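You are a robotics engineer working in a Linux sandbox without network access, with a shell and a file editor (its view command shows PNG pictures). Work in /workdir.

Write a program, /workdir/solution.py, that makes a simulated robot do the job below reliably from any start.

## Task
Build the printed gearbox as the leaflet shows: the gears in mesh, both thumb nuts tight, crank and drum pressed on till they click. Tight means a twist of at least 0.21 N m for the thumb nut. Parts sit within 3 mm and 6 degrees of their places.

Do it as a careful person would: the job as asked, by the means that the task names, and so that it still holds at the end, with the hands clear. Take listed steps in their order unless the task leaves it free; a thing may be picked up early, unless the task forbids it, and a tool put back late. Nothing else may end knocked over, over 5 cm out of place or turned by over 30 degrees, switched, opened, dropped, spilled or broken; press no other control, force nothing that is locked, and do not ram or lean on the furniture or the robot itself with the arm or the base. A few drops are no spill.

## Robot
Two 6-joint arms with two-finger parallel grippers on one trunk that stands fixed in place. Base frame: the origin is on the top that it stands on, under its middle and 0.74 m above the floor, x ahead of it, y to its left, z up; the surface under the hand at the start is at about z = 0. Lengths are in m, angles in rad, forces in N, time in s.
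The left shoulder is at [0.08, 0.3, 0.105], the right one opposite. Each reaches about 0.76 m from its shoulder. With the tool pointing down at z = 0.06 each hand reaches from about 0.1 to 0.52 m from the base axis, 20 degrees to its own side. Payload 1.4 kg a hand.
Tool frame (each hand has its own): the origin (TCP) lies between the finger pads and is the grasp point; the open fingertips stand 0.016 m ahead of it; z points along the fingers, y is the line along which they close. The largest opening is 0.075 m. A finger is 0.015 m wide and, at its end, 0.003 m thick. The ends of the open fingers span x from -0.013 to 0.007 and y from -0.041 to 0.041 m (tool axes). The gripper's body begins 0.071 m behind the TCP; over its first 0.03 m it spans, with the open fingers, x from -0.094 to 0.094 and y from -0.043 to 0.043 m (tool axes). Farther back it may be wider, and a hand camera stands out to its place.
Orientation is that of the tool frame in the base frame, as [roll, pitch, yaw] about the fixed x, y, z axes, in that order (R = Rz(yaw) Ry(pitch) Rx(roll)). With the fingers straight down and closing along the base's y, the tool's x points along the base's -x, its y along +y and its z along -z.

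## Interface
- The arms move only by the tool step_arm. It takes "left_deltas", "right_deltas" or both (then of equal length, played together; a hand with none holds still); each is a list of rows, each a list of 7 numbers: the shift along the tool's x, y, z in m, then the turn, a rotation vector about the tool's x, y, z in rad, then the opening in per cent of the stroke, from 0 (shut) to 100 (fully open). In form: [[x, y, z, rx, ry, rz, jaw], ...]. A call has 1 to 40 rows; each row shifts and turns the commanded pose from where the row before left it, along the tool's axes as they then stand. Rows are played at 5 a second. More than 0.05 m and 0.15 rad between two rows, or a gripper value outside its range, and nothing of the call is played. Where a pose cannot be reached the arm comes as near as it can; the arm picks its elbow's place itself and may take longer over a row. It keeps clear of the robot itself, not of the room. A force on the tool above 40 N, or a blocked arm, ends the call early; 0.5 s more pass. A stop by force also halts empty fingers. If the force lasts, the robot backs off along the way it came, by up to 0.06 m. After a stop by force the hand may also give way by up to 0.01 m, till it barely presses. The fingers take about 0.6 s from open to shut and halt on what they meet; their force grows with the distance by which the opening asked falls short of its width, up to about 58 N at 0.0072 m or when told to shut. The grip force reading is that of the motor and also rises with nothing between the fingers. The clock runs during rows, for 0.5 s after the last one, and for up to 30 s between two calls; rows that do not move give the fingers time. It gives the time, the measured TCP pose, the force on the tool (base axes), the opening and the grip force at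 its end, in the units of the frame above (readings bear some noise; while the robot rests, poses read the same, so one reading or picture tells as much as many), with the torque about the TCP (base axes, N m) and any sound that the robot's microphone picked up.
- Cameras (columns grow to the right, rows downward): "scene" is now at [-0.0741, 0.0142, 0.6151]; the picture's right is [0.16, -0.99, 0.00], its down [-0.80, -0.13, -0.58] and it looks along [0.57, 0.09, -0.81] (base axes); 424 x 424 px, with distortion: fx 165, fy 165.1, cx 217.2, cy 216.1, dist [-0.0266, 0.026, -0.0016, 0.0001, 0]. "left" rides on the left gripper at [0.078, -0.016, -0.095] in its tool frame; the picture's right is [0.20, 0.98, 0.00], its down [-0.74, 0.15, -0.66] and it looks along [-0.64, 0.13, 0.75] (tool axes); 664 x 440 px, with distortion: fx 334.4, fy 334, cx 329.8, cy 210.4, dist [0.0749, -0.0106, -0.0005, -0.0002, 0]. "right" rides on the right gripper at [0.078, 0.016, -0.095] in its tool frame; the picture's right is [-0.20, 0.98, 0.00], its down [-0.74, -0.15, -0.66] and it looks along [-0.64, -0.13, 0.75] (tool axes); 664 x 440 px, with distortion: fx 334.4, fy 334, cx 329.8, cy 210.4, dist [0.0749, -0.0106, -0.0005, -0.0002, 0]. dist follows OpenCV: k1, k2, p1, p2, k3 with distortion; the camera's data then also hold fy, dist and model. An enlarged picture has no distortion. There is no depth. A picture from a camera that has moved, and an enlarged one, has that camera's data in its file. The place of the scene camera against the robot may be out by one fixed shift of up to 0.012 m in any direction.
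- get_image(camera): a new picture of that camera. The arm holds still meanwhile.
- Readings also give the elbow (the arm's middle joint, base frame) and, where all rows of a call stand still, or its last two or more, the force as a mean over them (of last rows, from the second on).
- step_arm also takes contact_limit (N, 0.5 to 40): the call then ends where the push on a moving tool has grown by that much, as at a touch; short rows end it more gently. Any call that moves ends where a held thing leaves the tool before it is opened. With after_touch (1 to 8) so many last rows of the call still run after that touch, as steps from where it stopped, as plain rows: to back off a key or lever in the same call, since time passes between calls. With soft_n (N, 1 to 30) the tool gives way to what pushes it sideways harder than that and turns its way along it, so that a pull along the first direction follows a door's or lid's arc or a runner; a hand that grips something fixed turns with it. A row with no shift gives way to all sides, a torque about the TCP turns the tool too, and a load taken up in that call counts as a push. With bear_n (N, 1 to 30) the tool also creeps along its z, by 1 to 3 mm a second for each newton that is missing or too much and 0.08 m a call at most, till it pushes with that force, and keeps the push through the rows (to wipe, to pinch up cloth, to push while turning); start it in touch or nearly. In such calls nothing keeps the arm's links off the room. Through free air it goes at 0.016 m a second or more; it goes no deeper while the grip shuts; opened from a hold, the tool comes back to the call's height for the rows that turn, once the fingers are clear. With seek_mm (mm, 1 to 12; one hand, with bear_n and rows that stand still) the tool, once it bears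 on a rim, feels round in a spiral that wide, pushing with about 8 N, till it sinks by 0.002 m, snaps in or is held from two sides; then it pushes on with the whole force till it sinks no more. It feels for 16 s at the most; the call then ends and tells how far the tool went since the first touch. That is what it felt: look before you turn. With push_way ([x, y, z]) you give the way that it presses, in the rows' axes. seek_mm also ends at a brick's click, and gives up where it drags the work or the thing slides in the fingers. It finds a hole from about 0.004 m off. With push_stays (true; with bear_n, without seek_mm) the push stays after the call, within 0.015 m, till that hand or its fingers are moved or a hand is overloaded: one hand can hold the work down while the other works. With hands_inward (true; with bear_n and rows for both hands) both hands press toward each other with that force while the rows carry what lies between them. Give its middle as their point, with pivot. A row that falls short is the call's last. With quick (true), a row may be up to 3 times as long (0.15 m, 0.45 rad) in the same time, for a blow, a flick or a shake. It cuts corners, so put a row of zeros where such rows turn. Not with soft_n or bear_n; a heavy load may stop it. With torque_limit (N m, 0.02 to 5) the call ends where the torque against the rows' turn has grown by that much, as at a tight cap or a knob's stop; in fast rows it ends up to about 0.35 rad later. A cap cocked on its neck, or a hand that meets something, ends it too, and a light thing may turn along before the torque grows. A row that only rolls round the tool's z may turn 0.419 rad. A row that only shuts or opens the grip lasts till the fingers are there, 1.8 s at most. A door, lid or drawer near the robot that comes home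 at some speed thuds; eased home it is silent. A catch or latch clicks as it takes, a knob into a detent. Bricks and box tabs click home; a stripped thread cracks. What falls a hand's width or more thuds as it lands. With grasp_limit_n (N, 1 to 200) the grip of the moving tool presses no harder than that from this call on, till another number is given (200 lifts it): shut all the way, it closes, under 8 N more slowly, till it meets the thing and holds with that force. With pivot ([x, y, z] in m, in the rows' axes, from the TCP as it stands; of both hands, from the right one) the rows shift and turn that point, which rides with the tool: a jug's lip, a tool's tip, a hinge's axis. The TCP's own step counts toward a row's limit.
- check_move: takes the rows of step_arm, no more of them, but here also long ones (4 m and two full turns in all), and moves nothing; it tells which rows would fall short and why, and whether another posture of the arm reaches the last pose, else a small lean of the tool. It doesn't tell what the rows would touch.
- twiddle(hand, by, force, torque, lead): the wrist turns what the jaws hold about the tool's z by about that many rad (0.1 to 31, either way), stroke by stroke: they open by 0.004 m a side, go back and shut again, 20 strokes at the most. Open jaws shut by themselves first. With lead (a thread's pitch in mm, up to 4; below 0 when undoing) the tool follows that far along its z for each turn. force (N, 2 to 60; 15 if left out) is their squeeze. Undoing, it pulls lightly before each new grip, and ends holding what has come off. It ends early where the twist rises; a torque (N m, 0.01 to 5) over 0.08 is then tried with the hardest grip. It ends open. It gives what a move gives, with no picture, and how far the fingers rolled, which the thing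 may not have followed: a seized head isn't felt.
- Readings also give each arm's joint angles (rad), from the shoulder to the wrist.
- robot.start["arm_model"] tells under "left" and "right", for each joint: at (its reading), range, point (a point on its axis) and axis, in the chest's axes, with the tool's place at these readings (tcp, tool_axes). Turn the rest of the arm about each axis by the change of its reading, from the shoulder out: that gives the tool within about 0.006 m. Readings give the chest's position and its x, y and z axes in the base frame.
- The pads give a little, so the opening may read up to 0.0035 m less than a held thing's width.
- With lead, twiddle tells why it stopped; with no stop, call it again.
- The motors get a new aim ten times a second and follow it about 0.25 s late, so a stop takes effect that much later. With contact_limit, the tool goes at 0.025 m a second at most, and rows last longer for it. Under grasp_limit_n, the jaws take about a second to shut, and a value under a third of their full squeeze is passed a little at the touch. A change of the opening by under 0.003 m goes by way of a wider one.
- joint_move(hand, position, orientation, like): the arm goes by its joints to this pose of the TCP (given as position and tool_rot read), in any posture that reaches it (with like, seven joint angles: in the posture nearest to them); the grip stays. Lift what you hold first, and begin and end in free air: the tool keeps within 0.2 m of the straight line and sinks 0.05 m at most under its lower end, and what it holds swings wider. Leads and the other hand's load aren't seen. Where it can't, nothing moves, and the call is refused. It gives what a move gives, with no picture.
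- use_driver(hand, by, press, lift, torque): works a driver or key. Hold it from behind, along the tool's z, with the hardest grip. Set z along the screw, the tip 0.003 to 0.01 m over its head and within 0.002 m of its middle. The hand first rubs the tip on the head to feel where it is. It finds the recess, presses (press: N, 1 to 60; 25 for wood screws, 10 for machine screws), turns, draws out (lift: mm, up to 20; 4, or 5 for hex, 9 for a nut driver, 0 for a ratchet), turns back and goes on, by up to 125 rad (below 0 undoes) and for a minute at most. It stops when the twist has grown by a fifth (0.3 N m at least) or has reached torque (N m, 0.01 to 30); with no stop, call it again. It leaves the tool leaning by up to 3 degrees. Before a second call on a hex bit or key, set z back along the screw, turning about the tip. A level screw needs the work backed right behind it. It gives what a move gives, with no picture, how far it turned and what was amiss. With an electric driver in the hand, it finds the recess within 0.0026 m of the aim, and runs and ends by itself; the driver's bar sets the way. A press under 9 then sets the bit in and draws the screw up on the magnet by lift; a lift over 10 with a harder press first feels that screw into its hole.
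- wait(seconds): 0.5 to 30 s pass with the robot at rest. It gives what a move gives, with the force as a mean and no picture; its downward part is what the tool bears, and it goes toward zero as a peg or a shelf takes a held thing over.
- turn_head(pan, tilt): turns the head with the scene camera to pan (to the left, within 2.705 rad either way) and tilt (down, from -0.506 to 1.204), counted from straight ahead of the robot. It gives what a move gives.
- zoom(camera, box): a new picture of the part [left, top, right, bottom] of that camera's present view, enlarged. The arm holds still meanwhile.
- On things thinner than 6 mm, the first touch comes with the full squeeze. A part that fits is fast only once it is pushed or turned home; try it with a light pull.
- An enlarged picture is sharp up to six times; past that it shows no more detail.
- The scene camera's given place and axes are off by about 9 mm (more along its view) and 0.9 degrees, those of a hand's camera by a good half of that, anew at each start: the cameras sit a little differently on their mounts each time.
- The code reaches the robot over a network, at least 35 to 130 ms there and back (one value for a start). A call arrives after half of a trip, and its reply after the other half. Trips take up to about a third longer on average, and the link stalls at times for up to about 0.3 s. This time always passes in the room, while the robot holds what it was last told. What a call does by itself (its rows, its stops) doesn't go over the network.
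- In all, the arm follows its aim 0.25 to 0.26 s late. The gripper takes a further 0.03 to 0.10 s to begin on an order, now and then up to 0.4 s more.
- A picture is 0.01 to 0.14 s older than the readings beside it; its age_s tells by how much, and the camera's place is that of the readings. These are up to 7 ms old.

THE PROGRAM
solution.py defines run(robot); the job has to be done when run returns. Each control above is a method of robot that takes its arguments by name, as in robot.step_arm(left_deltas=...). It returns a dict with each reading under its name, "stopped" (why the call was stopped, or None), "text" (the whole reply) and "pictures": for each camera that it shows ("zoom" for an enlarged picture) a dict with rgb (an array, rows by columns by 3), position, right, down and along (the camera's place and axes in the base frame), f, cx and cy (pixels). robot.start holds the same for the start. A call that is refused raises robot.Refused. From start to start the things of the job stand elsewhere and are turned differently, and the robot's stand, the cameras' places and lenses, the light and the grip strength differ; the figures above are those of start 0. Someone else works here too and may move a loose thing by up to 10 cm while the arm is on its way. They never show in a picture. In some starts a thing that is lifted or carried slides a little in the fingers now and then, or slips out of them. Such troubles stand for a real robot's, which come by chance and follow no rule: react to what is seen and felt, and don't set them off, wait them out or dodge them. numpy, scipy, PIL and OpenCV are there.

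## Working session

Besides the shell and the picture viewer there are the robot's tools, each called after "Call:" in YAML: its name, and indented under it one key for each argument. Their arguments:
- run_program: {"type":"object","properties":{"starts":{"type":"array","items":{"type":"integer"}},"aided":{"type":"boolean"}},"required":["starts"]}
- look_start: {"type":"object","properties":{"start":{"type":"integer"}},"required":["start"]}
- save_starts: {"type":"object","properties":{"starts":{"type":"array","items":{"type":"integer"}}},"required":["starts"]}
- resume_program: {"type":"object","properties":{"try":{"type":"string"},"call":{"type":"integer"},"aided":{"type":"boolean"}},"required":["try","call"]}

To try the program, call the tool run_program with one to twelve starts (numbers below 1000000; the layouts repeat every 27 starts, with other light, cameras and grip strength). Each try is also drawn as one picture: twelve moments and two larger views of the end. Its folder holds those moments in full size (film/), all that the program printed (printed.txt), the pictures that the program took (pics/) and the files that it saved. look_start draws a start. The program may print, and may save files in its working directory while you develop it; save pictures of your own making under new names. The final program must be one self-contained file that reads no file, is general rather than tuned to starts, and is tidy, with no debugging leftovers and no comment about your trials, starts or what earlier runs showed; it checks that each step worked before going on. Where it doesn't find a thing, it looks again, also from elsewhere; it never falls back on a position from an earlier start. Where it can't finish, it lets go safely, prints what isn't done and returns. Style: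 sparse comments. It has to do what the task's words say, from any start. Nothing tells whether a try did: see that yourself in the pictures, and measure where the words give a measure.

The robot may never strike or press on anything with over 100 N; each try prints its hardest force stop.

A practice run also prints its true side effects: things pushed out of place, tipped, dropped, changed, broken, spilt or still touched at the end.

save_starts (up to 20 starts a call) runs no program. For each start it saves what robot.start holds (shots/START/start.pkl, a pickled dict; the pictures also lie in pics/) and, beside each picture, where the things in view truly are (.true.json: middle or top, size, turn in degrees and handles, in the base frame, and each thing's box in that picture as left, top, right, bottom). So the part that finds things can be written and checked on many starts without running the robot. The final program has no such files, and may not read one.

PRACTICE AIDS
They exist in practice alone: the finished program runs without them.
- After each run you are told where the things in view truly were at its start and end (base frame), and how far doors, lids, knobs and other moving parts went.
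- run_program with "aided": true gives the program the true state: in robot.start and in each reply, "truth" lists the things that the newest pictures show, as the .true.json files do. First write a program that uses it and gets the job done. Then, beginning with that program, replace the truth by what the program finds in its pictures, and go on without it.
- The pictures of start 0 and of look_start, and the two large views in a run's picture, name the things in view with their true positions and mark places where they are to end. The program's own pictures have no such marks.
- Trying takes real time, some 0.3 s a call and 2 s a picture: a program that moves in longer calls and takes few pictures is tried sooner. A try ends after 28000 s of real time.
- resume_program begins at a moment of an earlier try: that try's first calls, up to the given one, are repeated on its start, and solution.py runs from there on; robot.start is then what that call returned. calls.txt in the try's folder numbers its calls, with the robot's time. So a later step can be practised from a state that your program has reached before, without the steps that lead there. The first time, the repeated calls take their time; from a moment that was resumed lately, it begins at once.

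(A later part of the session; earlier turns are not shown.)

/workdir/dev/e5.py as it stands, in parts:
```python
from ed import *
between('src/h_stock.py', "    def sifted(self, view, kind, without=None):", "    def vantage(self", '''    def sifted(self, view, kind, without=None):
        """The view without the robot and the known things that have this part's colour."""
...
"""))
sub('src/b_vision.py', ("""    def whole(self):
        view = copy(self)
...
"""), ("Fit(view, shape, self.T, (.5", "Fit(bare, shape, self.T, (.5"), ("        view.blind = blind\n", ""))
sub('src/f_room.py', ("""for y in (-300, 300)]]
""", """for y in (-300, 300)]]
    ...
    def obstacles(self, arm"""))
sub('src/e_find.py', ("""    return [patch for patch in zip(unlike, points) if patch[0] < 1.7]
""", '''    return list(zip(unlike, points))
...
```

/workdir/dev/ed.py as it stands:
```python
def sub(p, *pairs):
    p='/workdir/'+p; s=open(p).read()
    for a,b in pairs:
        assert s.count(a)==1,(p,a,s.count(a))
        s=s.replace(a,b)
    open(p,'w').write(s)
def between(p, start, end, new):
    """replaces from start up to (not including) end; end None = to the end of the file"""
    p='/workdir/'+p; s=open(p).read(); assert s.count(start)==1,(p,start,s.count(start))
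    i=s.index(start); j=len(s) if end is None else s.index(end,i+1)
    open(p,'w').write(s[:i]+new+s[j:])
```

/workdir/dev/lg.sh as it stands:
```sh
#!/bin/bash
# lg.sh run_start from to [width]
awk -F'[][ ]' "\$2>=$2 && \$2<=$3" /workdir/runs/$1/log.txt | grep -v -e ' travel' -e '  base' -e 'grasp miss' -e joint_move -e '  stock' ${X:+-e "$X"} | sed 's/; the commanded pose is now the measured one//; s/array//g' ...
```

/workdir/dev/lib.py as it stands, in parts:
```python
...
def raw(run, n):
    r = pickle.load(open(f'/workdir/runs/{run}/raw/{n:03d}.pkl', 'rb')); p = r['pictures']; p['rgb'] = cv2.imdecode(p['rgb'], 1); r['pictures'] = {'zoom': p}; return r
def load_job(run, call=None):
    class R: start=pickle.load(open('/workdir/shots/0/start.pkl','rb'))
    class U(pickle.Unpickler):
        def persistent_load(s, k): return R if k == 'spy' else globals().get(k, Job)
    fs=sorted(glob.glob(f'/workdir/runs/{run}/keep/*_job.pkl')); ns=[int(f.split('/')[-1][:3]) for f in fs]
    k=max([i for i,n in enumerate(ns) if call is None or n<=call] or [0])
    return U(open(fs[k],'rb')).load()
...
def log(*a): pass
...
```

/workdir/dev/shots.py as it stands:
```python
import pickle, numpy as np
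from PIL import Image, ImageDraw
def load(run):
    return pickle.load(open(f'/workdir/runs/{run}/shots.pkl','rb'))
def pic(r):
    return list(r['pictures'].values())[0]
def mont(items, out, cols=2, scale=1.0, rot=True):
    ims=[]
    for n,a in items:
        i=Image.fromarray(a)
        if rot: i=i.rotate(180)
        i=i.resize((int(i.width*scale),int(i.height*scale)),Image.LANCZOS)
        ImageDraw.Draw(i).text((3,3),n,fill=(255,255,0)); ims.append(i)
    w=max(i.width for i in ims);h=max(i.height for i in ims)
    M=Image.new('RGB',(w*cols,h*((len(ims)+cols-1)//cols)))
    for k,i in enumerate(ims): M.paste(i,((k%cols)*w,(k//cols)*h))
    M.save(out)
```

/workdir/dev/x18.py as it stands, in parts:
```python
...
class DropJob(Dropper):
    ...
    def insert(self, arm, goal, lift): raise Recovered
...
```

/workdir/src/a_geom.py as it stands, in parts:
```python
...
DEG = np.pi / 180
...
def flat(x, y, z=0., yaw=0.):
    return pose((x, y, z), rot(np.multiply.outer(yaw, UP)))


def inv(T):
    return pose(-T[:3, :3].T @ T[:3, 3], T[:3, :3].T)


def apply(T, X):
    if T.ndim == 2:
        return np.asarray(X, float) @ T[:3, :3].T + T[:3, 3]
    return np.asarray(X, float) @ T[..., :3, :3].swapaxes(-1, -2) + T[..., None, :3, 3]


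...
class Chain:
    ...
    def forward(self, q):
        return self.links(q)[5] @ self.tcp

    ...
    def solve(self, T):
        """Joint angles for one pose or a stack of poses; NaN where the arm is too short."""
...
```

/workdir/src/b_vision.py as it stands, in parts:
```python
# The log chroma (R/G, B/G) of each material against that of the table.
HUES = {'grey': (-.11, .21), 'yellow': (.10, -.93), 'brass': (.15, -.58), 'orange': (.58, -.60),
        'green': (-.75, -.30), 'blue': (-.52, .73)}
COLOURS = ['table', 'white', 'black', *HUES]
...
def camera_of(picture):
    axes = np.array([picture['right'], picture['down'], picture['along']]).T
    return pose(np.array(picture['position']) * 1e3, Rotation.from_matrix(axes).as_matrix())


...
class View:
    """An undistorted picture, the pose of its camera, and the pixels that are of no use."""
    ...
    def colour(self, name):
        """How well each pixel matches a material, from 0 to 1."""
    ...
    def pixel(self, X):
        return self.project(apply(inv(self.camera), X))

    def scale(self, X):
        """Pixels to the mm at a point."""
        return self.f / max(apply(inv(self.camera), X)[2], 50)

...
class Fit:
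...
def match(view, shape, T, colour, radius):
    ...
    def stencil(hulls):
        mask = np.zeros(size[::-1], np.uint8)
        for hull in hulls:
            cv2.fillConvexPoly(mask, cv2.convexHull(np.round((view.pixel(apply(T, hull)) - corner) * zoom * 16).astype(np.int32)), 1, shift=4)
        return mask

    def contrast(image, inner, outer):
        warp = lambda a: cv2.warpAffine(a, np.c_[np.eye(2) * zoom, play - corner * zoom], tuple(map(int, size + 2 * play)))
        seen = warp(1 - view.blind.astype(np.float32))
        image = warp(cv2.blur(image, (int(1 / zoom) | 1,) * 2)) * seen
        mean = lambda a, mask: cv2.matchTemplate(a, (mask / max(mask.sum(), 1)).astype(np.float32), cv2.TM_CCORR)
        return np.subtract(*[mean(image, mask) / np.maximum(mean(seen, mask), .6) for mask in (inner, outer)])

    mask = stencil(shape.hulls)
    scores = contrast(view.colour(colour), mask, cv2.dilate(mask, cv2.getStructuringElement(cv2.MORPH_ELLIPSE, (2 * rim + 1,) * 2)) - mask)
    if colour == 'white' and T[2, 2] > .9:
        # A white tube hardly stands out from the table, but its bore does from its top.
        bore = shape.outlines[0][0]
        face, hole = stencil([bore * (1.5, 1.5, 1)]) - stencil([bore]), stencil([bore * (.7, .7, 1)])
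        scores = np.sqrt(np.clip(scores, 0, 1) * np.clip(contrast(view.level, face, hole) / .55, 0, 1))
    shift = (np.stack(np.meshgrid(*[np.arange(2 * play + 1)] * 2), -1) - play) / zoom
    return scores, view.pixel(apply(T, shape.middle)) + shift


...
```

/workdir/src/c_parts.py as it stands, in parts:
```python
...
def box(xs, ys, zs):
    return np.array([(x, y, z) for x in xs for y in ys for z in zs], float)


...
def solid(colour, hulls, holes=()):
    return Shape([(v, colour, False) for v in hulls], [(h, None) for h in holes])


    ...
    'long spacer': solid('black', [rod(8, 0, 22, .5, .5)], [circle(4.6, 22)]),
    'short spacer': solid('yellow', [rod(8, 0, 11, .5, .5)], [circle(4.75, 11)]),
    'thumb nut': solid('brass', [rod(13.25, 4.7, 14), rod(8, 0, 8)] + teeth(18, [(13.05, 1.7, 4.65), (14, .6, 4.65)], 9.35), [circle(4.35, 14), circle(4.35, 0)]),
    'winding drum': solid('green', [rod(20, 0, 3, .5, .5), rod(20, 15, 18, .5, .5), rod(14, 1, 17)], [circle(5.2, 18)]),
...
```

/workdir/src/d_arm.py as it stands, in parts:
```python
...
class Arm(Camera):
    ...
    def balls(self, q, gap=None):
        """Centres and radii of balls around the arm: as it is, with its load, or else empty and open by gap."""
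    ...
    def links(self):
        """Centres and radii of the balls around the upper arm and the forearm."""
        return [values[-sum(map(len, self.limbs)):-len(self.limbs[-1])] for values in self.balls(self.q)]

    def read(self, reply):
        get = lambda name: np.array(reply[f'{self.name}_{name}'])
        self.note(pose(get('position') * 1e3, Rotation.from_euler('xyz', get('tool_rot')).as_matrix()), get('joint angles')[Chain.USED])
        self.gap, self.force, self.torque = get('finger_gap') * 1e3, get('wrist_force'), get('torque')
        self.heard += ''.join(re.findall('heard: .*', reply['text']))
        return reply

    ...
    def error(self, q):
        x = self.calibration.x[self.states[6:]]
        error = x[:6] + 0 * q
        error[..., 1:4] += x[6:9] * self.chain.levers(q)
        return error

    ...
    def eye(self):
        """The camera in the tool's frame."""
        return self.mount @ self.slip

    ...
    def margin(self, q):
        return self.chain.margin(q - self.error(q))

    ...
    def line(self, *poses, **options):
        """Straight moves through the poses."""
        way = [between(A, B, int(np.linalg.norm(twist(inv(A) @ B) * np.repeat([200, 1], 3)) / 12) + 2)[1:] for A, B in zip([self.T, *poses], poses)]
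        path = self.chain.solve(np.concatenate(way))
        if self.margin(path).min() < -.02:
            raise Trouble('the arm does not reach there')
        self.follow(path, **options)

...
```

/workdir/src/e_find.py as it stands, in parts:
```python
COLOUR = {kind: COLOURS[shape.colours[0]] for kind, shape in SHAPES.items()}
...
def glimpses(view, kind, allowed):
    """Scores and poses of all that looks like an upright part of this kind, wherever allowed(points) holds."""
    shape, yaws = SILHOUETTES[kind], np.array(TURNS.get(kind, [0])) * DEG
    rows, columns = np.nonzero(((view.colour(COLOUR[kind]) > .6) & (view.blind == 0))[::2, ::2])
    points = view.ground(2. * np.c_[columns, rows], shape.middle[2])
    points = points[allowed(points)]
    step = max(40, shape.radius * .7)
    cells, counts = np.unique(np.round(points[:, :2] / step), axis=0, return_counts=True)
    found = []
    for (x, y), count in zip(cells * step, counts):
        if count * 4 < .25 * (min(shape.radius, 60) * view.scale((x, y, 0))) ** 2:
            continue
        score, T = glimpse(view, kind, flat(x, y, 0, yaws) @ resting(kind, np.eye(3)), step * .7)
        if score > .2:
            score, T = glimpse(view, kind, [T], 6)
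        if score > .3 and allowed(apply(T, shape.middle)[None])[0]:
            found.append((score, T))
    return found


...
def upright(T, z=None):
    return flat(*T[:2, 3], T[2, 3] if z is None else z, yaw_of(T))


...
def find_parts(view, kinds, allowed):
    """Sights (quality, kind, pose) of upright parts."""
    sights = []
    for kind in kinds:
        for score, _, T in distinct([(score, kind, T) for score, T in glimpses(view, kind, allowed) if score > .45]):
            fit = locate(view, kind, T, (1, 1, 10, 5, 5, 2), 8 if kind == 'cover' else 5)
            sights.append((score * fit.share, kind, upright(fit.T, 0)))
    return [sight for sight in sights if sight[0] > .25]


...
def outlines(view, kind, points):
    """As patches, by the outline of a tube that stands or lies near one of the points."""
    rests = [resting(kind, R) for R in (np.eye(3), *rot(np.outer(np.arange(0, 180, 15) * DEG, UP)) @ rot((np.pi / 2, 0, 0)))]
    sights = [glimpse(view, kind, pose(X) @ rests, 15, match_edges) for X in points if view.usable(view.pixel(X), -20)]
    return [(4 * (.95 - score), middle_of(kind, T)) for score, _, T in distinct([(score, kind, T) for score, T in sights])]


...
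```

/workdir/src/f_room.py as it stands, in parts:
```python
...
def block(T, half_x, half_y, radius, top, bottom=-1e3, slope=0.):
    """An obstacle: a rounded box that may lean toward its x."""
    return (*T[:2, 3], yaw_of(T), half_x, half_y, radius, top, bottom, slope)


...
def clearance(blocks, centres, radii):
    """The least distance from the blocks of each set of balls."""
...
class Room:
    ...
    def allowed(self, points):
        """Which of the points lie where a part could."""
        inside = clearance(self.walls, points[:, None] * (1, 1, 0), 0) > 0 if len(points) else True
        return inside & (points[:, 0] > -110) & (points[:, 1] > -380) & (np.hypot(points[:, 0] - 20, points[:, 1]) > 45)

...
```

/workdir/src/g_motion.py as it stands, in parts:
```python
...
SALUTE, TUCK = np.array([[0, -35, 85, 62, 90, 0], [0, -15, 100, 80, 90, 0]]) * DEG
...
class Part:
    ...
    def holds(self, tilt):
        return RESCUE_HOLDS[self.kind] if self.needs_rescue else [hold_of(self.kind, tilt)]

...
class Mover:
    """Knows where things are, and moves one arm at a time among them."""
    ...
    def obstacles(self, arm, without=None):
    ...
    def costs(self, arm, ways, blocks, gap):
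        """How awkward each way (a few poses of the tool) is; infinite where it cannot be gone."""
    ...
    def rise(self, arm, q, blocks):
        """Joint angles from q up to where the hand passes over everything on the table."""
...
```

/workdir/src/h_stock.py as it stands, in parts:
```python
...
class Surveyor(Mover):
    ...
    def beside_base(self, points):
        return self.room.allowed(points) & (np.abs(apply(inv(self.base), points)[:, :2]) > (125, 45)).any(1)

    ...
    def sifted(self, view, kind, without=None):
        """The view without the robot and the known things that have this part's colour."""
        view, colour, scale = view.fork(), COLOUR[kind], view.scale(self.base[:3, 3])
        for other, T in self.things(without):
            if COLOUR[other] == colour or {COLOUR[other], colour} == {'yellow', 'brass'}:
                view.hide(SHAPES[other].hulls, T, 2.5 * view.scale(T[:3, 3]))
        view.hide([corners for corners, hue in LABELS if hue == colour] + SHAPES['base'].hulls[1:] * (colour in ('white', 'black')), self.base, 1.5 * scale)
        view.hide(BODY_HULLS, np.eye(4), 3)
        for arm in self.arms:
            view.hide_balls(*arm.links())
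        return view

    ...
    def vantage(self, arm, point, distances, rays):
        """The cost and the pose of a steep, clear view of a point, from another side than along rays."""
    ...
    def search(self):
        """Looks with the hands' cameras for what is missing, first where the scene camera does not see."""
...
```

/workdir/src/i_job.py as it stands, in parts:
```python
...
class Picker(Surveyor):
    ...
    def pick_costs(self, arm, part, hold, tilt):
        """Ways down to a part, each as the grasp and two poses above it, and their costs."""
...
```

View /workdir/pics/a.png

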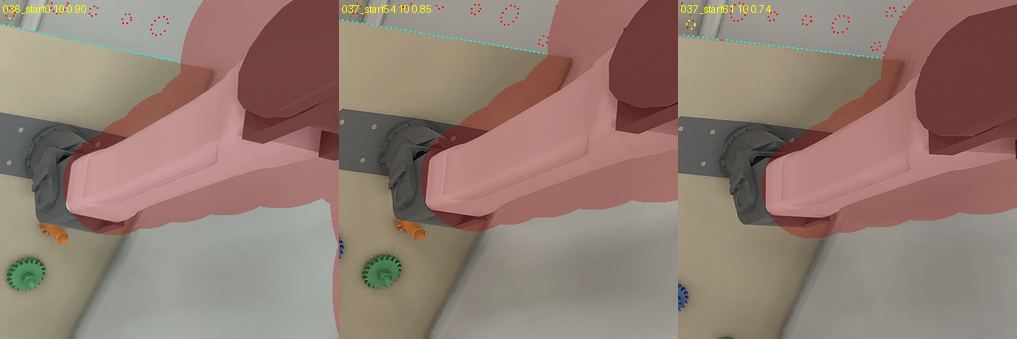

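```bash
cd /workdir/dev && python3 - <<'E'
from ed import *
sub('src/b_vision.py',
 ("""HUES = {'grey': (-.11, .21), 'yellow': (.10, -.93), 'brass': (.15, -.58), 'orange': (.58, -.60),
        'green': (-.75, -.30), 'blue': (-.52, .73)}""",
  """HUES = {'grey': (-.11, .21), 'yellow': (.09, -.5), 'orange': (.45, -.46), 'green': (-.58, -.23), 'blue': (-.52, .73)}"""),
 ("""    scores = contrast(view.colour(colour), mask, cv2.dilate(mask, cv2.getStructuringElement(cv2.MORPH_ELLIPSE, (2 * rim + 1,) * 2)) - mask)
""", """    around = cv2.dilate(mask, cv2.getStructuringElement(cv2.MORPH_ELLIPSE, (2 * rim + 1,) * 2)) - mask
    scores = contrast(view.colour(colour), mask > stencil([bore for bore, _ in shape.outlines[:1]]), around)
"""))
sub('src/c_parts.py', ("solid('brass',", "solid('yellow',"))
sub('src/h_stock.py', ("if COLOUR[other] == colour or {COLOUR[other], colour} == {'yellow', 'brass'}:", "if COLOUR[other] == colour:"))
sub('src/e_find.py',
 ("step = max(40, shape.radius * .7)", "step = max(26, shape.radius * (1.2 if shape.radius < 60 else .7))"),
 ("if count * 4 < .25 * (min(shape.radius, 60) * view.scale((x, y, 0))) ** 2:", "if count * 4 < .18 * (min(shape.radius, 70) * view.scale((x, y, 0))) ** 2:"),
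 ("sights.append((score * fit.share, kind, upright(fit.T, 0)))", "sights.append((score * fit.share * min(fit.support / .3, 1), kind, upright(fit.T, 0)))"))
sub('src/f_room.py', ("return inside & (points[:, 0] > -110) & (points[:, 1] > -380) & (np.hypot(points[:, 0] - 20, points[:, 1]) > 45)",
  "return inside & (points[:, 0] > -110) & (points[:, 1] > -380) & (np.abs(np.hypot(points[:, 0] - 20, points[:, 1]) - 500) < 455)"))
E
cd ..; grep -n "brass" src/*.py; time python3 dev/t33.py '034_start3[2689]' '034_start42' '037_*' '036_start[12]' '036_start10' 2>&1 | cut -c1-260
```

```text
034_start32 n16 29s worst 0.62 FALSE cover [ 48. 316.] 0.46; FALSE long spacer [ 370. -310.] 0.35; FALSE cover [ 50. 245.] 0.30
034_start36 n15 29s worst 0.49 weak double gear [158. 314.] 0.49; FALSE winding drum [389. 342.] 0.94; FALSE cover [ 53. 319.] 0.42; FALSE long spacer [ 364. -311.] 0.33
034_start38 n16 19s worst 0.59 
034_start39 n16 24s worst 0.49 weak pillar [ 189. -186.] 0.49; FALSE cover [ 34. 320.] 0.48; FALSE cover [ 35. 258.] 0.30; FALSE cover [416. -39.] 0.28
034_start42 n16 30s worst 0.74 FALSE cover [ 39. 319.] 0.44; FALSE cover [ 41. 257.] 0.28
037_start54 n16 24s worst 0.71 MISS input pinion [148. 334.]; FALSE crank [163. 358.] 0.35; FALSE long spacer [ 417. -366.] 0.28
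037_start57 n16 24s worst 0.61 FALSE cover [ 50. 320.] 0.41; FALSE long spacer [ 413. -260.] 0.30; FALSE cover [ 51. 247.] 0.29
037_start59 n16 20s worst 0.71 FALSE cover [ 48. 317.] 0.45; FALSE cover [ 50. 245.] 0.39; FALSE cover [ 619. -369.] 0.39; FALSE cover [ 336. -374.] 0.38; FALSE long spacer [ 369. -309.] 0.32
037_start61 n15 31s worst 0.67 FALSE winding drum [354. 376.] 0.94; FALSE cover [ 45. 318.] 0.36; FALSE long spacer [ 428. -350.] 0.34
037_start63 n16 23s worst 0.55 FALSE cover [ 613. -376.] 0.40; FALSE cover [ 327. -376.] 0.34; FALSE cover [404.  -5.] 0.30
037_start66 n16 30s worst 0.55 FALSE cover [  42. -320.] 0.44; FALSE cover [ 39. 317.] 0.43; FALSE long spacer [ 401. -361.] 0.32
037_start68 n16 24s worst 0.63 FALSE cover [  46. -319.] 0.46; FALSE cover [ 34. 322.] 0.46; FALSE cover [ 36. 263.] 0.35; FALSE long spacer [ 412. -358.] 0.30
037_start70 n16 38s worst 0.68 FALSE cover [ 60. 322.] 0.49; FALSE cover [  49. -314.] 0.48; FALSE cover [ 285. -312.] 0.38; FALSE cover [ 346. -313.] 0.37; FALSE cover [ 59. 251.] 0.33; FALSE long spacer [ 626. -297.] 0.29
036_start1 n15 23s worst 0.64 FALSE winding drum [211. 402.] 0.94; FALSE cover [ 38. 320.] 0.45; FALSE cover [420.   6.] 0.34; FALSE long spacer [ 424. -352.] 0.32; FALSE cover [ 40. 262.] 0.32
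036_start2 n15 28s worst 0.64 MISS double gear [225. 373.]; MISS double gear [443. 387.]; MISS input pinion [492. 199.]; FALSE winding drum [101. 181.] 0.93; FALSE double gear [424. 405.] 0.87; FALSE input pinion [480. 218.] 0.85; FALSE double gear [205. 382.]
036_start10 n16 33s worst 0.73 FALSE cover [465. -53.] 0.49; FALSE long spacer [ 398. -372.] 0.34
real	3m48.233s
user	7m11.039s
sys	0m1.527s
```

```bash
cd /workdir/dev && python3 - <<'E'
from ed import *
sub('src/e_find.py', ("if sight[0] > .25]", "if sight[0] > .4]"))
sub('src/h_stock.py', ("""        return self.room.allowed(points) & (np.abs(apply(inv(self.base), points)[:, :2]) > (125, 45)).any(1)""",
"""        on_base, on_feet = (np.abs(apply(inv(self.base), points)[:, :2]) < (125, 45)).all(1), (np.abs(np.abs(points[:, :2]) - (60, 300)) < (30, 90)).all(1)
        return self.room.allowed(points) & ~on_base & ~on_feet"""))
E
cd ..; cat > dev/t35.py <<'E'
import sys; sys.path.insert(0,'/workdir/dev')
from lib import *
job=load_job('037_start54',90); arm=job.arms[0]
part=[p for p in job.loose if p.kind=='input pinion'][0]
blocks=job.obstacles(arm,part)
for tilt in np.array([0,-10,-20,-26,-32,-38,-44,-50])*DEG:
    hold=part.holds(tilt)[0]; ways,costs=job.pick_costs(arm,part,hold,tilt)
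    q=arm.chain.solve(ways); m=arm.margin(q).min(1)
    centres,radii=arm.balls(q,34); hand=len(radii)-sum(map(len,arm.limbs))
    turret=clearance([block(flat(*arm.chain.foot),0,0,58,125)],centres[...,:hand,:],radii[:hand]).min(1)
    upper=slice(hand,hand+len(arm.limbs[0]))
    it=(np.linalg.norm(centres[...,:hand,None,:]-centres[...,None,upper,:],axis=-1)-radii[:hand,None]-radii[upper]-5).min(-1)
    bl=clearance(blocks,centres,radii).min(1)
    for k in np.argsort(-np.minimum(np.minimum(turret,bl),it.min((1,2))+15)+1000*(m<0))[:4]:
        if m[k]>0: print(int(tilt/DEG),'yaw',12*k,'margin %.2f'%m[k],'turret %.0f'%turret[k],'itself',it[k].min(-1).round(),'ball',it[k].min(0).argmin()-hand,'blocks %.0f'%bl[k],'cost %.1f'%costs[k],(q[k,0]/DEG).round())
print(arm.chain.points, arm.limbs[0])
E
python3 dev/t35.py; grep -h "force" runs/036_start*/log.txt | cut -c1-200
```

```text
0 yaw 324 margin 0.18 turret -11 itself [ -8. -10.  -0.] ball -3 blocks 34 cost inf [ -9. -32. 146.  66.  90. -34.]
0 yaw 336 margin 0.19 turret -11 itself [-23. -25. -14.] ball -3 blocks 39 cost inf [-13. -31. 146.  65.  90. -26.]
0 yaw 36 margin 0.20 turret -11 itself [-12. -15.  -5.] ball -3 blocks -11 cost inf [-32. -29. 145.  64.  90.  15.]
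0 yaw 24 margin 0.21 turret -11 itself [-27. -30. -18.] ball -3 blocks -1 cost inf [-28. -29. 145.  64.  90.   7.]
-10 yaw 324 margin 0.16 turret 2 itself [-15. -15.  -3.] ball -3 blocks 33 cost inf [ -3. -21. 143.  67.  95. -28.]
-10 yaw 312 margin 0.16 turret -4 itself [-2. -2.  7.] ball -3 blocks 31 cost 37.3 [  2. -23. 144.  67.  96. -34.]
-10 yaw 336 margin 0.17 turret 2 itself [-27. -25. -12.] ball -3 blocks 36 cost inf [ -8. -19. 142.  66.  94. -21.]
-10 yaw 300 margin 0.15 turret -13 itself [11.  8. 10.] ball -9 blocks 30 cost inf [  7. -26. 146.  68.  97. -41.]
-20 yaw 312 margin 0.14 turret 8 itself [-9. -7.  1.] ball -3 blocks 22 cost inf [  8. -12. 142.  68. 100. -28.]
-20 yaw 300 margin 0.13 turret -3 itself [1. 2. 7.] ball -3 blocks 26 cost 22.6 [ 14. -16. 144.  68. 101. -34.]
-20 yaw 324 margin 0.13 turret 11 itself [-18. -14.  -4.] ball -3 blocks 23 cost inf [  1. -10. 140.  69.  98. -23.]
-20 yaw 336 margin 0.13 turret 11 itself [-26. -20.  -8.] ball -3 blocks 23 cost inf [ -5.  -8. 138.  69.  96. -17.]
-26 yaw 300 margin 0.12 turret 4 itself [-4. -2.  3.] ball -3 blocks 22 cost 29.4 [ 17.  -9. 142.  69. 104. -30.]
-26 yaw 312 margin 0.12 turret 15 itself [-11.  -7.  -0.] ball -3 blocks 15 cost inf [ 10.  -6. 140.  69. 102. -25.]
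-26 yaw 324 margin 0.11 turret 16 itself [-18. -12.  -3.] ball -3 blocks 15 cost inf [  3.  -3. 137.  70.  99. -20.]
-26 yaw 336 margin 0.11 turret 15 itself [-23. -15.  -5.] ball -3 blocks 15 cost inf [ -4.  -1. 136.  70.  97. -15.]
-32 yaw 300 margin 0.11 turret 10 itself [-7. -4.  1.] ball -3 blocks 19 cost inf [ 19.  -2. 141.  70. 105. -26.]
-32 yaw 312 margin 0.10 turret 15 itself [-12.  -6.  -0.] ball -3 blocks 7 cost inf [ 12.   1. 138.  71. 103. -22.]
-32 yaw 324 margin 0.09 turret 16 itself [-17.  -8.  -1.] ball -3 blocks 7 cost inf [  5.   3. 135.  72. 101. -18.]
-32 yaw 288 margin 0.12 turret -3 itself [-1.  0.  2.] ball -3 blocks 21 cost 23.0 [ 27.  -6. 144.  69. 107. -30.]
-38 yaw 300 margin 0.09 turret 14 itself [-9. -4. -0.] ball -3 blocks 9 cost inf [ 21.   5. 139.  71. 107. -23.]
-38 yaw 348 margin 0.03 turret 21 itself [-13.  -8.   5.] ball -3 blocks 1 cost inf [ -9.  13. 129.  75.  96.  -8.]
-38 yaw 312 margin 0.08 turret 15 itself [-12.  -6.   1.] ball -3 blocks 0 cost inf [ 13.   7. 136.  72. 104. -19.]
-38 yaw 288 margin 0.11 turret 3 itself [-6. -3. -1.] ball -3 blocks 0 cost inf [ 29.   1. 143.  70. 109. -26.]
-44 yaw 324 margin 0.03 turret 16 itself [-10.  -7.   5.] ball -3 blocks -2 cost inf [  7.  16. 131.  75. 103. -14.]
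-44 yaw 336 margin 0.01 turret 18 itself [-10.  -6.   5.] ball -3 blocks -2 cost inf [ -1.  18. 129.  76. 100. -10.]
-44 yaw 312 margin 0.05 turret 15 itself [-11.  -7.   3.] ball -3 blocks -3 cost inf [ 14.  14. 134.  74. 106. -17.]
-44 yaw 276 margin 0.11 turret -7 itself [-7. -7. -7.] ball -3 blocks -3 cost inf [ 40.   4. 145.  69. 113. -25.]
-50 yaw 312 margin 0.03 turret 15 itself [-9. -7.  4.] ball -3 blocks -16 cost inf [ 15.  20. 132.  75. 107. -14.]
-50 yaw 276 margin 0.11 turret -3 itself [-12. -10.  -9.] ball -3 blocks -16 cost inf [ 41.  12. 144.  70. 114. -22.]
-50 yaw 264 margin 0.13 turret -19 itself [-11. -13. -15.] ball -3 blocks -16 cost inf [ 51.   8. 148.  68. 115. -24.]
-50 yaw 300 margin 0.06 turret 15 itself [-10.  -8.   1.] ball -3 blocks -22 cost inf [ 24.  18. 136.  74. 109. -17.]
[[ 59.9  299.9   64.  ]
 [ 79.9  299.89 104.9 ]
 [ 79.89 299.89 368.92]
 [324.85 299.93 428.91]
 [364.37 299.91 354.9 ]
 [324.89 299.91 319.61]] [[ 79.9  299.89 164.9   44.  ]
 [ 79.9  299.89 205.7   44.  ]
 [ 79.9  299.89 246.51  44.  ]
 [ 79.89 299.89 287.31  44.  ]
 [ 79.89 299.89 328.12  44.  ]
 [ 79.89 299.89 368.92  44.  ]]
[557 1030s]    < step_arm {} stopped in row 13 (left hand): the force on the tool passed its limit at 61 N (the readings are from after the stop); the commanded pose is now the measured one 
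[731 1328s]    < step_arm {} stopped in row 16 (left hand): the force on the tool passed its limit at 111 N (the readings are from after the stop); the commanded pose is now the measured one 
[596 1212s]    < step_arm {} stopped in row 21 (right hand): the force on the tool passed its limit at 120 N (the readings are from after the stop); the commanded pose is now the measured one 
```

```bash
cd /workdir && grep -n "^73[01]\b" runs/036_start7/calls.txt | cut -c1-400; head -3 runs/036_start7/calls.txt | cut -c1-300; ls dev/; dev/lg.sh 036_start7 725 734 200
```

```text
730:730 1323.6 s check_move
731:731 1327.6 s step_arm
1 3.9 s step_arm
2 7.5 s step_arm
3 7.5 s zoom
colstat.py
dr.sh
e1.py
e2.py
e3.py
e4.py
e5.py
ed.py
grid.py
kin.py
lg.sh
lib.py
m_arm.pkl
m_arm.py
m_arm2.py
m_base.pkl
m_base.py
m_base2.py
m_bundle.py
m_finger.py
m_k.py
m_parts.py
ov.sh
pmodels.py
rw.py
shots.py
sn.py
src_034
st_ins.py
st_ins2.py
t1.py
t10.py
t11.py
t12.py
t13.py
t14.py
t15.py
t16.py
t17.py
t18.py
t19.py
t2.py
t20.py
t21.py
t22.py
t23.py
t24.py
t25.py
t3.py
t30.py
t31.py
t32.py
t33.py
t34.py
t35.py
t4.py
t5.py
t6.py
t7.py
t8.py
t9.py
v1.py
v2.py
v3.py
vis0.py
x1.py
x10.py
x11.py
x12.py
x13.py
x14.py
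x15.py
x16.py
x17.py
x18.py
x19.py
x2.py
x3.py
x4.py
x5.py
x6.py
x7.py
x8.py
x9.py
xlib.py
xlib2.py
z_dev.py
[725 1307s]   check 15 left hand would fall short: row 8, 9, 10, 11, 12, 13, 14, 15 (row 8: the arm would meet the robot's body; short by 0.029 m and 0.524 rad; another posture of the arm reaches the 
[729 1323s] INSPECT pillar [ 16.9 230.9  15. ] truth [164. -28.  17.] err [-147.1  258.9   -2. ] yaw 106.0 tilt 0
[731 1328s]    < step_arm {} stopped in row 16 (left hand): the force on the tool passed its limit at 111 N (the readings are from after the stop) 
[731 1328s] TROUBLE Trouble('no pillar is in reach') 
```

```bash
cd /workdir && cat > dev/t36.py <<'E'
import sys; sys.path.insert(0,'/workdir/dev')
from lib import *
run='037_start54'; job=load_job(run,60); ims=[]
def overlay(v,arm,q,name,s=1.6):
    im=cv2.resize(v.rgb,None,fx=s,fy=s,interpolation=cv2.INTER_CUBIC); M=arm.chain.links(q)[1]; sh=arm.chain.points[1]
    for z in (40,80,120,160,200,240):
        P=v.pixel(apply(M,sh+np.array([(x,y,z) for x,y in ((-30,-30),(30,-30),(30,30),(-30,30))])))*s
        for a,b,c in zip(P,np.roll(P,-1,0),((255,255,0),(255,0,0),(255,255,0),(0,255,255))): cv2.line(im,tuple(map(int,a)),tuple(map(int,b)),c,1,cv2.LINE_AA)
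    return name,im
for n,k in ((8,0),(11,1),(9,1)):
    v=View(raw(run,n)['pictures']['zoom'],job.head.table); v.camera=job.head.camera
    arm=job.arms[k]; ims.append(overlay(v,arm,SALUTE,str(n),1.2))
mont([ims[0],ims[2]],'/workdir/pics/a.png',2,1)
E
python3 dev/t36.py
```

```text
(no output)
```

View /workdir/pics/a.png

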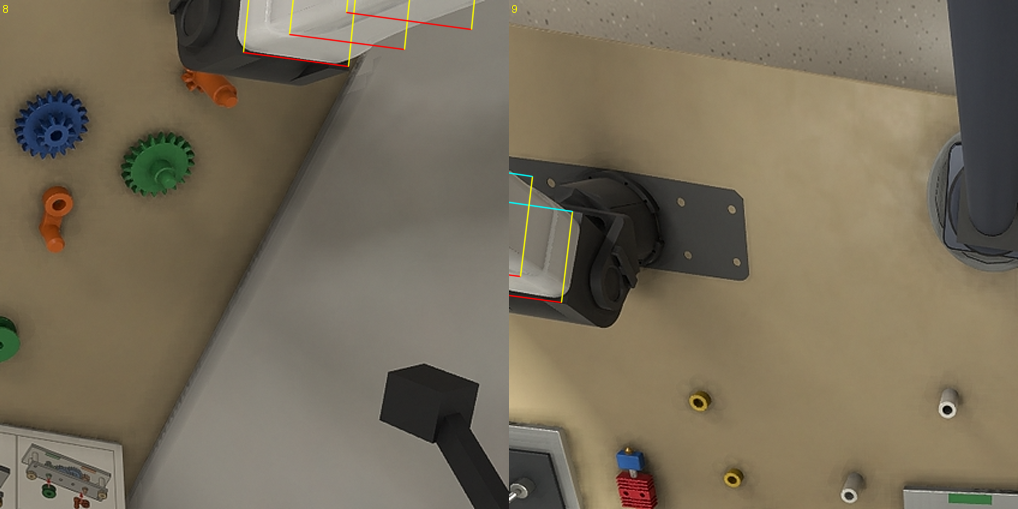

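```bash
cd /workdir && python3 - <<'E'
import re
s=open('dev/t36.py').read()
s=s.replace("((8,0),(11,1),(9,1))","((10,0),(3,1),(9,1))").replace("mont([ims[0],ims[2]]","ims[1]=overlay(View(raw(run,3)['pictures']['zoom'],job.head.table),job.arms[1],SALUTE,'3',1.2)\nmont([ims[0],ims[1]]")
open('dev/t36.py','w').write(s)
E
python3 dev/t36.py
```

```text
(no output)
```

View /workdir/pics/a.png

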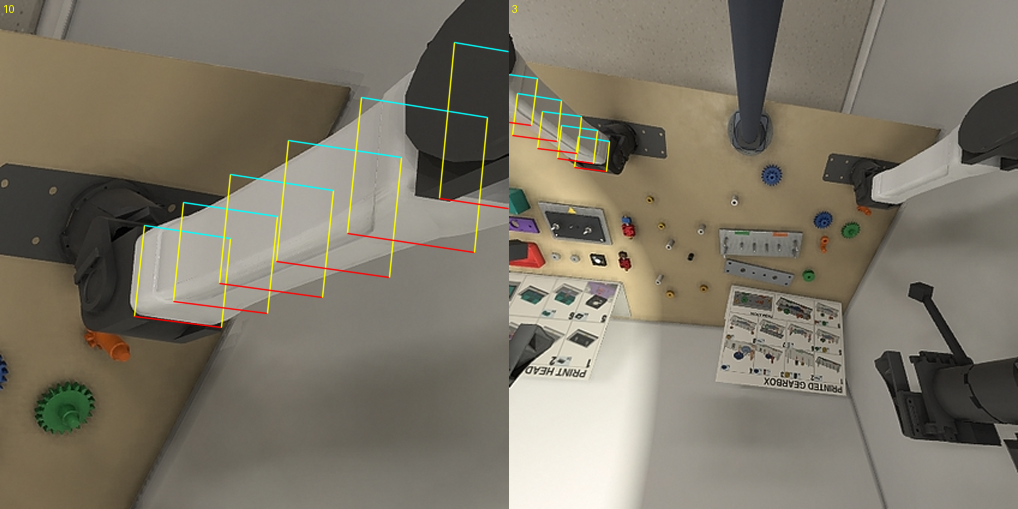

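```bash
cd /workdir && dev/lg.sh 036_start9 585 597 160 | tail -4; dev/lg.sh 036_start6 545 558 160 | tail -4; grep -l "at 61 N" runs/036*/log.txt; cat > dev/t37.py <<'E'
import sys; sys.path.insert(0,'/workdir/dev')
from lib import *
def itself(arm,q):
    centres,radii=arm.balls(q,75); hand=len(radii)-sum(map(len,arm.limbs)); upper=slice(hand,hand+len(arm.limbs[0]))
    it=(np.linalg.norm(centres[...,:hand,None,:]-centres[...,None,upper,:],axis=-1)-radii[:hand,None]-radii[upper]-5).min(-1)
    return it.min(-1), it.argmin(-1)-hand
def old(arm,q,blocks,gap=None):
    centres, radii = arm.balls(q, gap); hand = len(radii) - sum(map(len, arm.limbs))
    turret = clearance([block(flat(*arm.chain.foot), 0, 0, 58, 125)], centres[..., :hand, :], radii[:hand])
    return np.min([clearance(blocks, centres, radii), turret, (centres[..., 2] - radii)[..., radii > 1.5].min(-1) - 7], 0)
Mover.leeway=staticmethod(old)
import re
for d in sorted(glob.glob('/workdir/runs/036_*')):
    L=open(d+'/log.txt').read().split('\n')
    for i,l in enumerate(L):
        if 'force on the tool' in l:
            ins=[x for x in L[:i] if 'INSPECT' in x][-1]; pt=np.array(re.search(r'INSPECT [a-z ]+\[([^]]*)\]',ins)[1].split(),float)
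            job=load_job(d.split('/')[-1],int(l[1:].split()[0])); arm=job.arms['right hand' in l]; job.shunned=[]
            print(d,ins[:60],l[:12])
            for k in range(3):
                c,_,T=job.vantage(arm,pt,(165,210,270),[]); job.shunned.append((arm,T)); q=arm.chain.solve(T)
                print('  ',round(c,1),(q/DEG).round(),itself(arm,q), itself(arm,job.rise(arm,q,job.obstacles(arm)))[0].min())
E
python3 dev/t37.py
```

```text
[589 1193s] search for ['pillar']
[594 1206s] INSPECT pillar [  33.9 -220.6   15. ] truth [95. 75. 17.] err [ -61.1 -295.6   -2. ] yaw -168.0 tilt 0
[596 1212s]    < step_arm {} stopped in row 21 (right hand): the force on the tool passed its limit at 120 N (the readings are from after the stop) 
[596 1212s] search for ['pillar']
runs/036_start7/log.txt
/workdir/runs/036_start7 [555 1026s] INSPECT pillar [ 14.2 235.1  15. ] truth [164. - [557 1030s] 
   2.0 [153.  -1. 131.  77.  97. -13.] (np.float64(-17.49683688113069), np.int64(-3)) -18.455936281728512
   3.0 [131. -20. 128.  87.  90.  -1.] (np.float64(-22.074446142033565), np.int64(-3)) -22.074446142033565
   4.0 [118. -20. 128.  86.  87.  10.] (np.float64(-5.921424265488014), np.int64(-3)) -5.921424265488014
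/workdir/runs/036_start7 [729 1323s] INSPECT pillar [ 16.9 230.9  15. ] truth [164. - [731 1328s] 
   2.1 [144.   1. 130.  78.  96. -11.] (np.float64(-16.559166739408873), np.int64(-3)) -17.40739764616169
   2.9 [123. -19. 127.  86.  89.   3.] (np.float64(-16.531070065787986), np.int64(-3)) -16.531070065787986
   4.0 [ 91.  -5. 124.  88.  81.  17.] (np.float64(22.21299149621383), np.int64(-3)) 22.21299149621383
/workdir/runs/036_start9 [594 1206s] INSPECT pillar [  33.9 -220.6   15. ] truth [95. [596 1212s] 
   3.7 [124.   4. 129.  75.  94.  -7.] (np.float64(-15.840559176637498), np.int64(-3)) -15.900133214049404
   4.3 [140.   1. 133.  74.  98. -14.] (np.float64(-19.25276985482359), np.int64(-3)) -19.305015397805967
   4.5 [123. -18. 130.  83.  92.  -9.] (np.float64(-27.171546679675032), np.int64(-3)) -27.171546679675032
```

```bash
cd /workdir && cat > dev/t38.py <<'E'
import sys; sys.path.insert(0,'/workdir/dev')
from lib import *
ims=[]
for run,n,k in (('037_start54',8,0),('037_start54',3,0),('037_start61',8,0)):
    job=load_job(run,60); r=raw(run,n); v=View(r['pictures']['zoom'],job.head.table); v.camera=job.head.camera; arm=job.arms[k]
    C=arm.chain.forward(SALUTE+arm.error(SALUTE))@arm.eye
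    c=v.pixel(C[:3,3]); sc=v.scale(C[:3,3]); s=5/sc
    im=cv2.warpAffine(v.rgb,np.c_[np.eye(2)*s,180-c*s],(360,360),flags=cv2.INTER_CUBIC); im=(255*(im/255.)**.5).astype(np.uint8)
    X=box((-12.5,12.5),(-12.5,12.5),(-25,0)); P=(v.pixel(apply(C,X))-c)*s+180
    for i in range(8):
        for j in range(i):
            if (X[i]!=X[j]).sum()==1: cv2.line(im,tuple(map(int,P[i])),tuple(map(int,P[j])),(255,0,0) if X[i,2]==X[j,2]==0 else (255,255,0),1,cv2.LINE_AA)
    ims.append((run,im))
mont(ims,'/workdir/pics/a.png',3,1)
E
python3 dev/t38.py
```

```text
(no output)
```

View /workdir/pics/a.png

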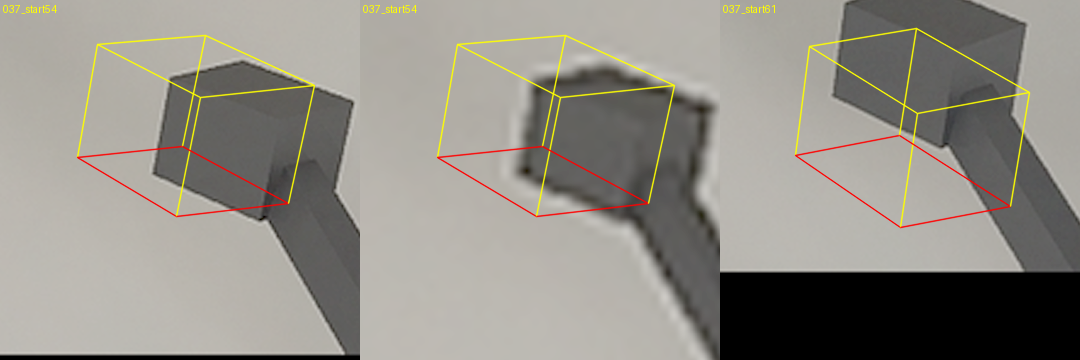

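```bash
cd /workdir && cat >> dev/t37.py <<'E'
E
python3 - <<'E'
s=open('/workdir/dev/t37.py').read()
s=s.replace("def old(","""def itself(arm,q):
    M=arm.chain.links(q); X=apply(inv(M[1])@M[5]@arm.chain.tcp@arm.mount,box((-12,0,12),(-12,0,12),(-23,-11,0)))-arm.chain.points[1]
    d=np.abs(X[...,:2])-20; d=np.where((d>0).all(-1),np.linalg.norm(d,axis=-1),d.max(-1))-10
    return d.min(-1).round(), X[...,2].mean(-1).round()
def old(""")
s+="""
job=load_job('037_start54',90); arm=job.arms[0]
part=[p for p in job.loose if p.kind=='input pinion'][0]
for tilt in np.array([-10,-20,-26,-32,-38,-44])*DEG:
    ways,costs=job.pick_costs(arm,part,part.holds(tilt)[0],tilt)
    for k in np.argsort(costs)[:4]: print(int(tilt/DEG),12*k,round(costs[k],1),itself(arm,arm.chain.solve(ways[k])))
"""
open('/workdir/dev/t37.py','w').write(s)
E
python3 dev/t37.py; grep -A12 "^\[96 " runs/030_start0/log.txt | cut -c1-150 | head -14; python3 - <<'E'
import sys; sys.path.insert(0,'/workdir/dev')
from lib import *
job=load_job('037_start54',90); arm=job.arms[0]
for n in range(97,104):
    try: p=raw('030_start0',n)['pictures']['zoom']
    except: continue
    T=camera_of(p)@inv(arm.mount); print(n,T[:3,3],arm.chain.solve(T)/DEG)
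E
```

```text
/workdir/runs/036_start7 [555 1026s] INSPECT pillar [ 14.2 235.1  15. ] truth [164. - [557 1030s] 
[96 144s]   check 16 left hand would fall short: row 16 (row 16: the arm would meet the robot's body; short by 0.019 m and 0.0 rad; no clear posture r
[96 144s] TROUBLE NoWay('there is no free way')
[96 144s] STEP input pinion A left cost 12.80 tilt -38.00 (150.5 333.9 0.0 yaw 16.9 lean 0.0)
[97 144s]   travel left stops 2 lack 0.00
[99 160s]   sight input pinion score 0.82 share 0.95 moved [0.  3.1 1.4] (150.6 336.9 1.4 yaw 11.7 lean 0.3) truth [148. 334.  28.] err [2.7 2.9 1.4] 
[101 162s]   sight input pinion score 0.84 share 0.93 moved [-0.  -0.7  0.7] (150.5 336.2 1.5 yaw 11.8 lean 0.3) truth [148. 334.  28.] err [2.6 2.1 1
[102 164s]   grasp miss [-1.2  0.2  0.5]
[103 165s]   gap 14.60 of 16
[104 167s] SET DOWN input pinion (360.0 340.0 0.0 yaw -24.0 lean 0.0) cost 2.82
[105 167s]   travel left stops 2 lack 0.00
[107 174s]   held input pinion share 0.96 n 85 support 0.65 moved [ 0.6 -0.2 36.2  0.9  0.2  0.5] lean 0.61 truth [357. 338.  64.] err [1.8 1.1 0.8] y
[111 181s] STEP input pinion A left cost 1.19 tilt 0.00 (360.0 340.0 0.0 yaw -24.0 lean 0.0)
[112 181s]   travel left stops 3 lack 0.00
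[114 188s]   sight input pinion score 0.89 share 0.94 moved [ 2.7  6.8 -1.5] (362.7 346.8 -1.5 yaw -23.8 lean 0.9) truth [361. 341.  28.] err [ 1.6  5
99 [171.05 304.99  84.81] [ 22.04   6.38 125.14  84.37 101.78 -16.78]
101 [167.33 310.75  77.88] [ 23.74   4.39 128.57  81.76 103.52 -19.44]Traceback (most recent call last):
  File "/workdir/dev/t37.py", line 26, in <module>
    print('  ',round(c,1),(q/DEG).round(),itself(arm,q), itself(arm,job.rise(arm,q,job.obstacles(arm)))[0].min())
                                                         ~~~~~~^^^^^^^^^^^^^^^^^^^^^^^^^^^^^^^^^^^^^^^^
  File "/workdir/dev/t37.py", line 8, in itself
    M=arm.chain.links(q); X=apply(inv(M[1])@M[5]@arm.chain.tcp@arm.mount,box((-12,0,12),(-12,0,12),(-23,-11,0)))-arm.chain.points[1]
                                  ~~~^^^^^^
  File "/workdir/src/a_geom.py", line 40, in inv
    return pose(-T[:3, :3].T @ T[:3, 3], T[:3, :3].T)
  File "/workdir/src/a_geom.py", line 30, in pose
    T = np.zeros(np.broadcast_shapes(np.shape(p)[:-1], R.shape[:-2]) + (4, 4))
                 ~~~~~~~~~~~~~~~~~~~^^^^^^^^^^^^^^^^^^^^^^^^^^^^^^^^
    return _broadcast_shape(*arrays)
    b = np.broadcast(*args[:32])
ValueError: shape mismatch: objects cannot be broadcast to a single shape.  Mismatch is between arg 0 with shape (4, 3) and arg 1 with shape (4,).
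```

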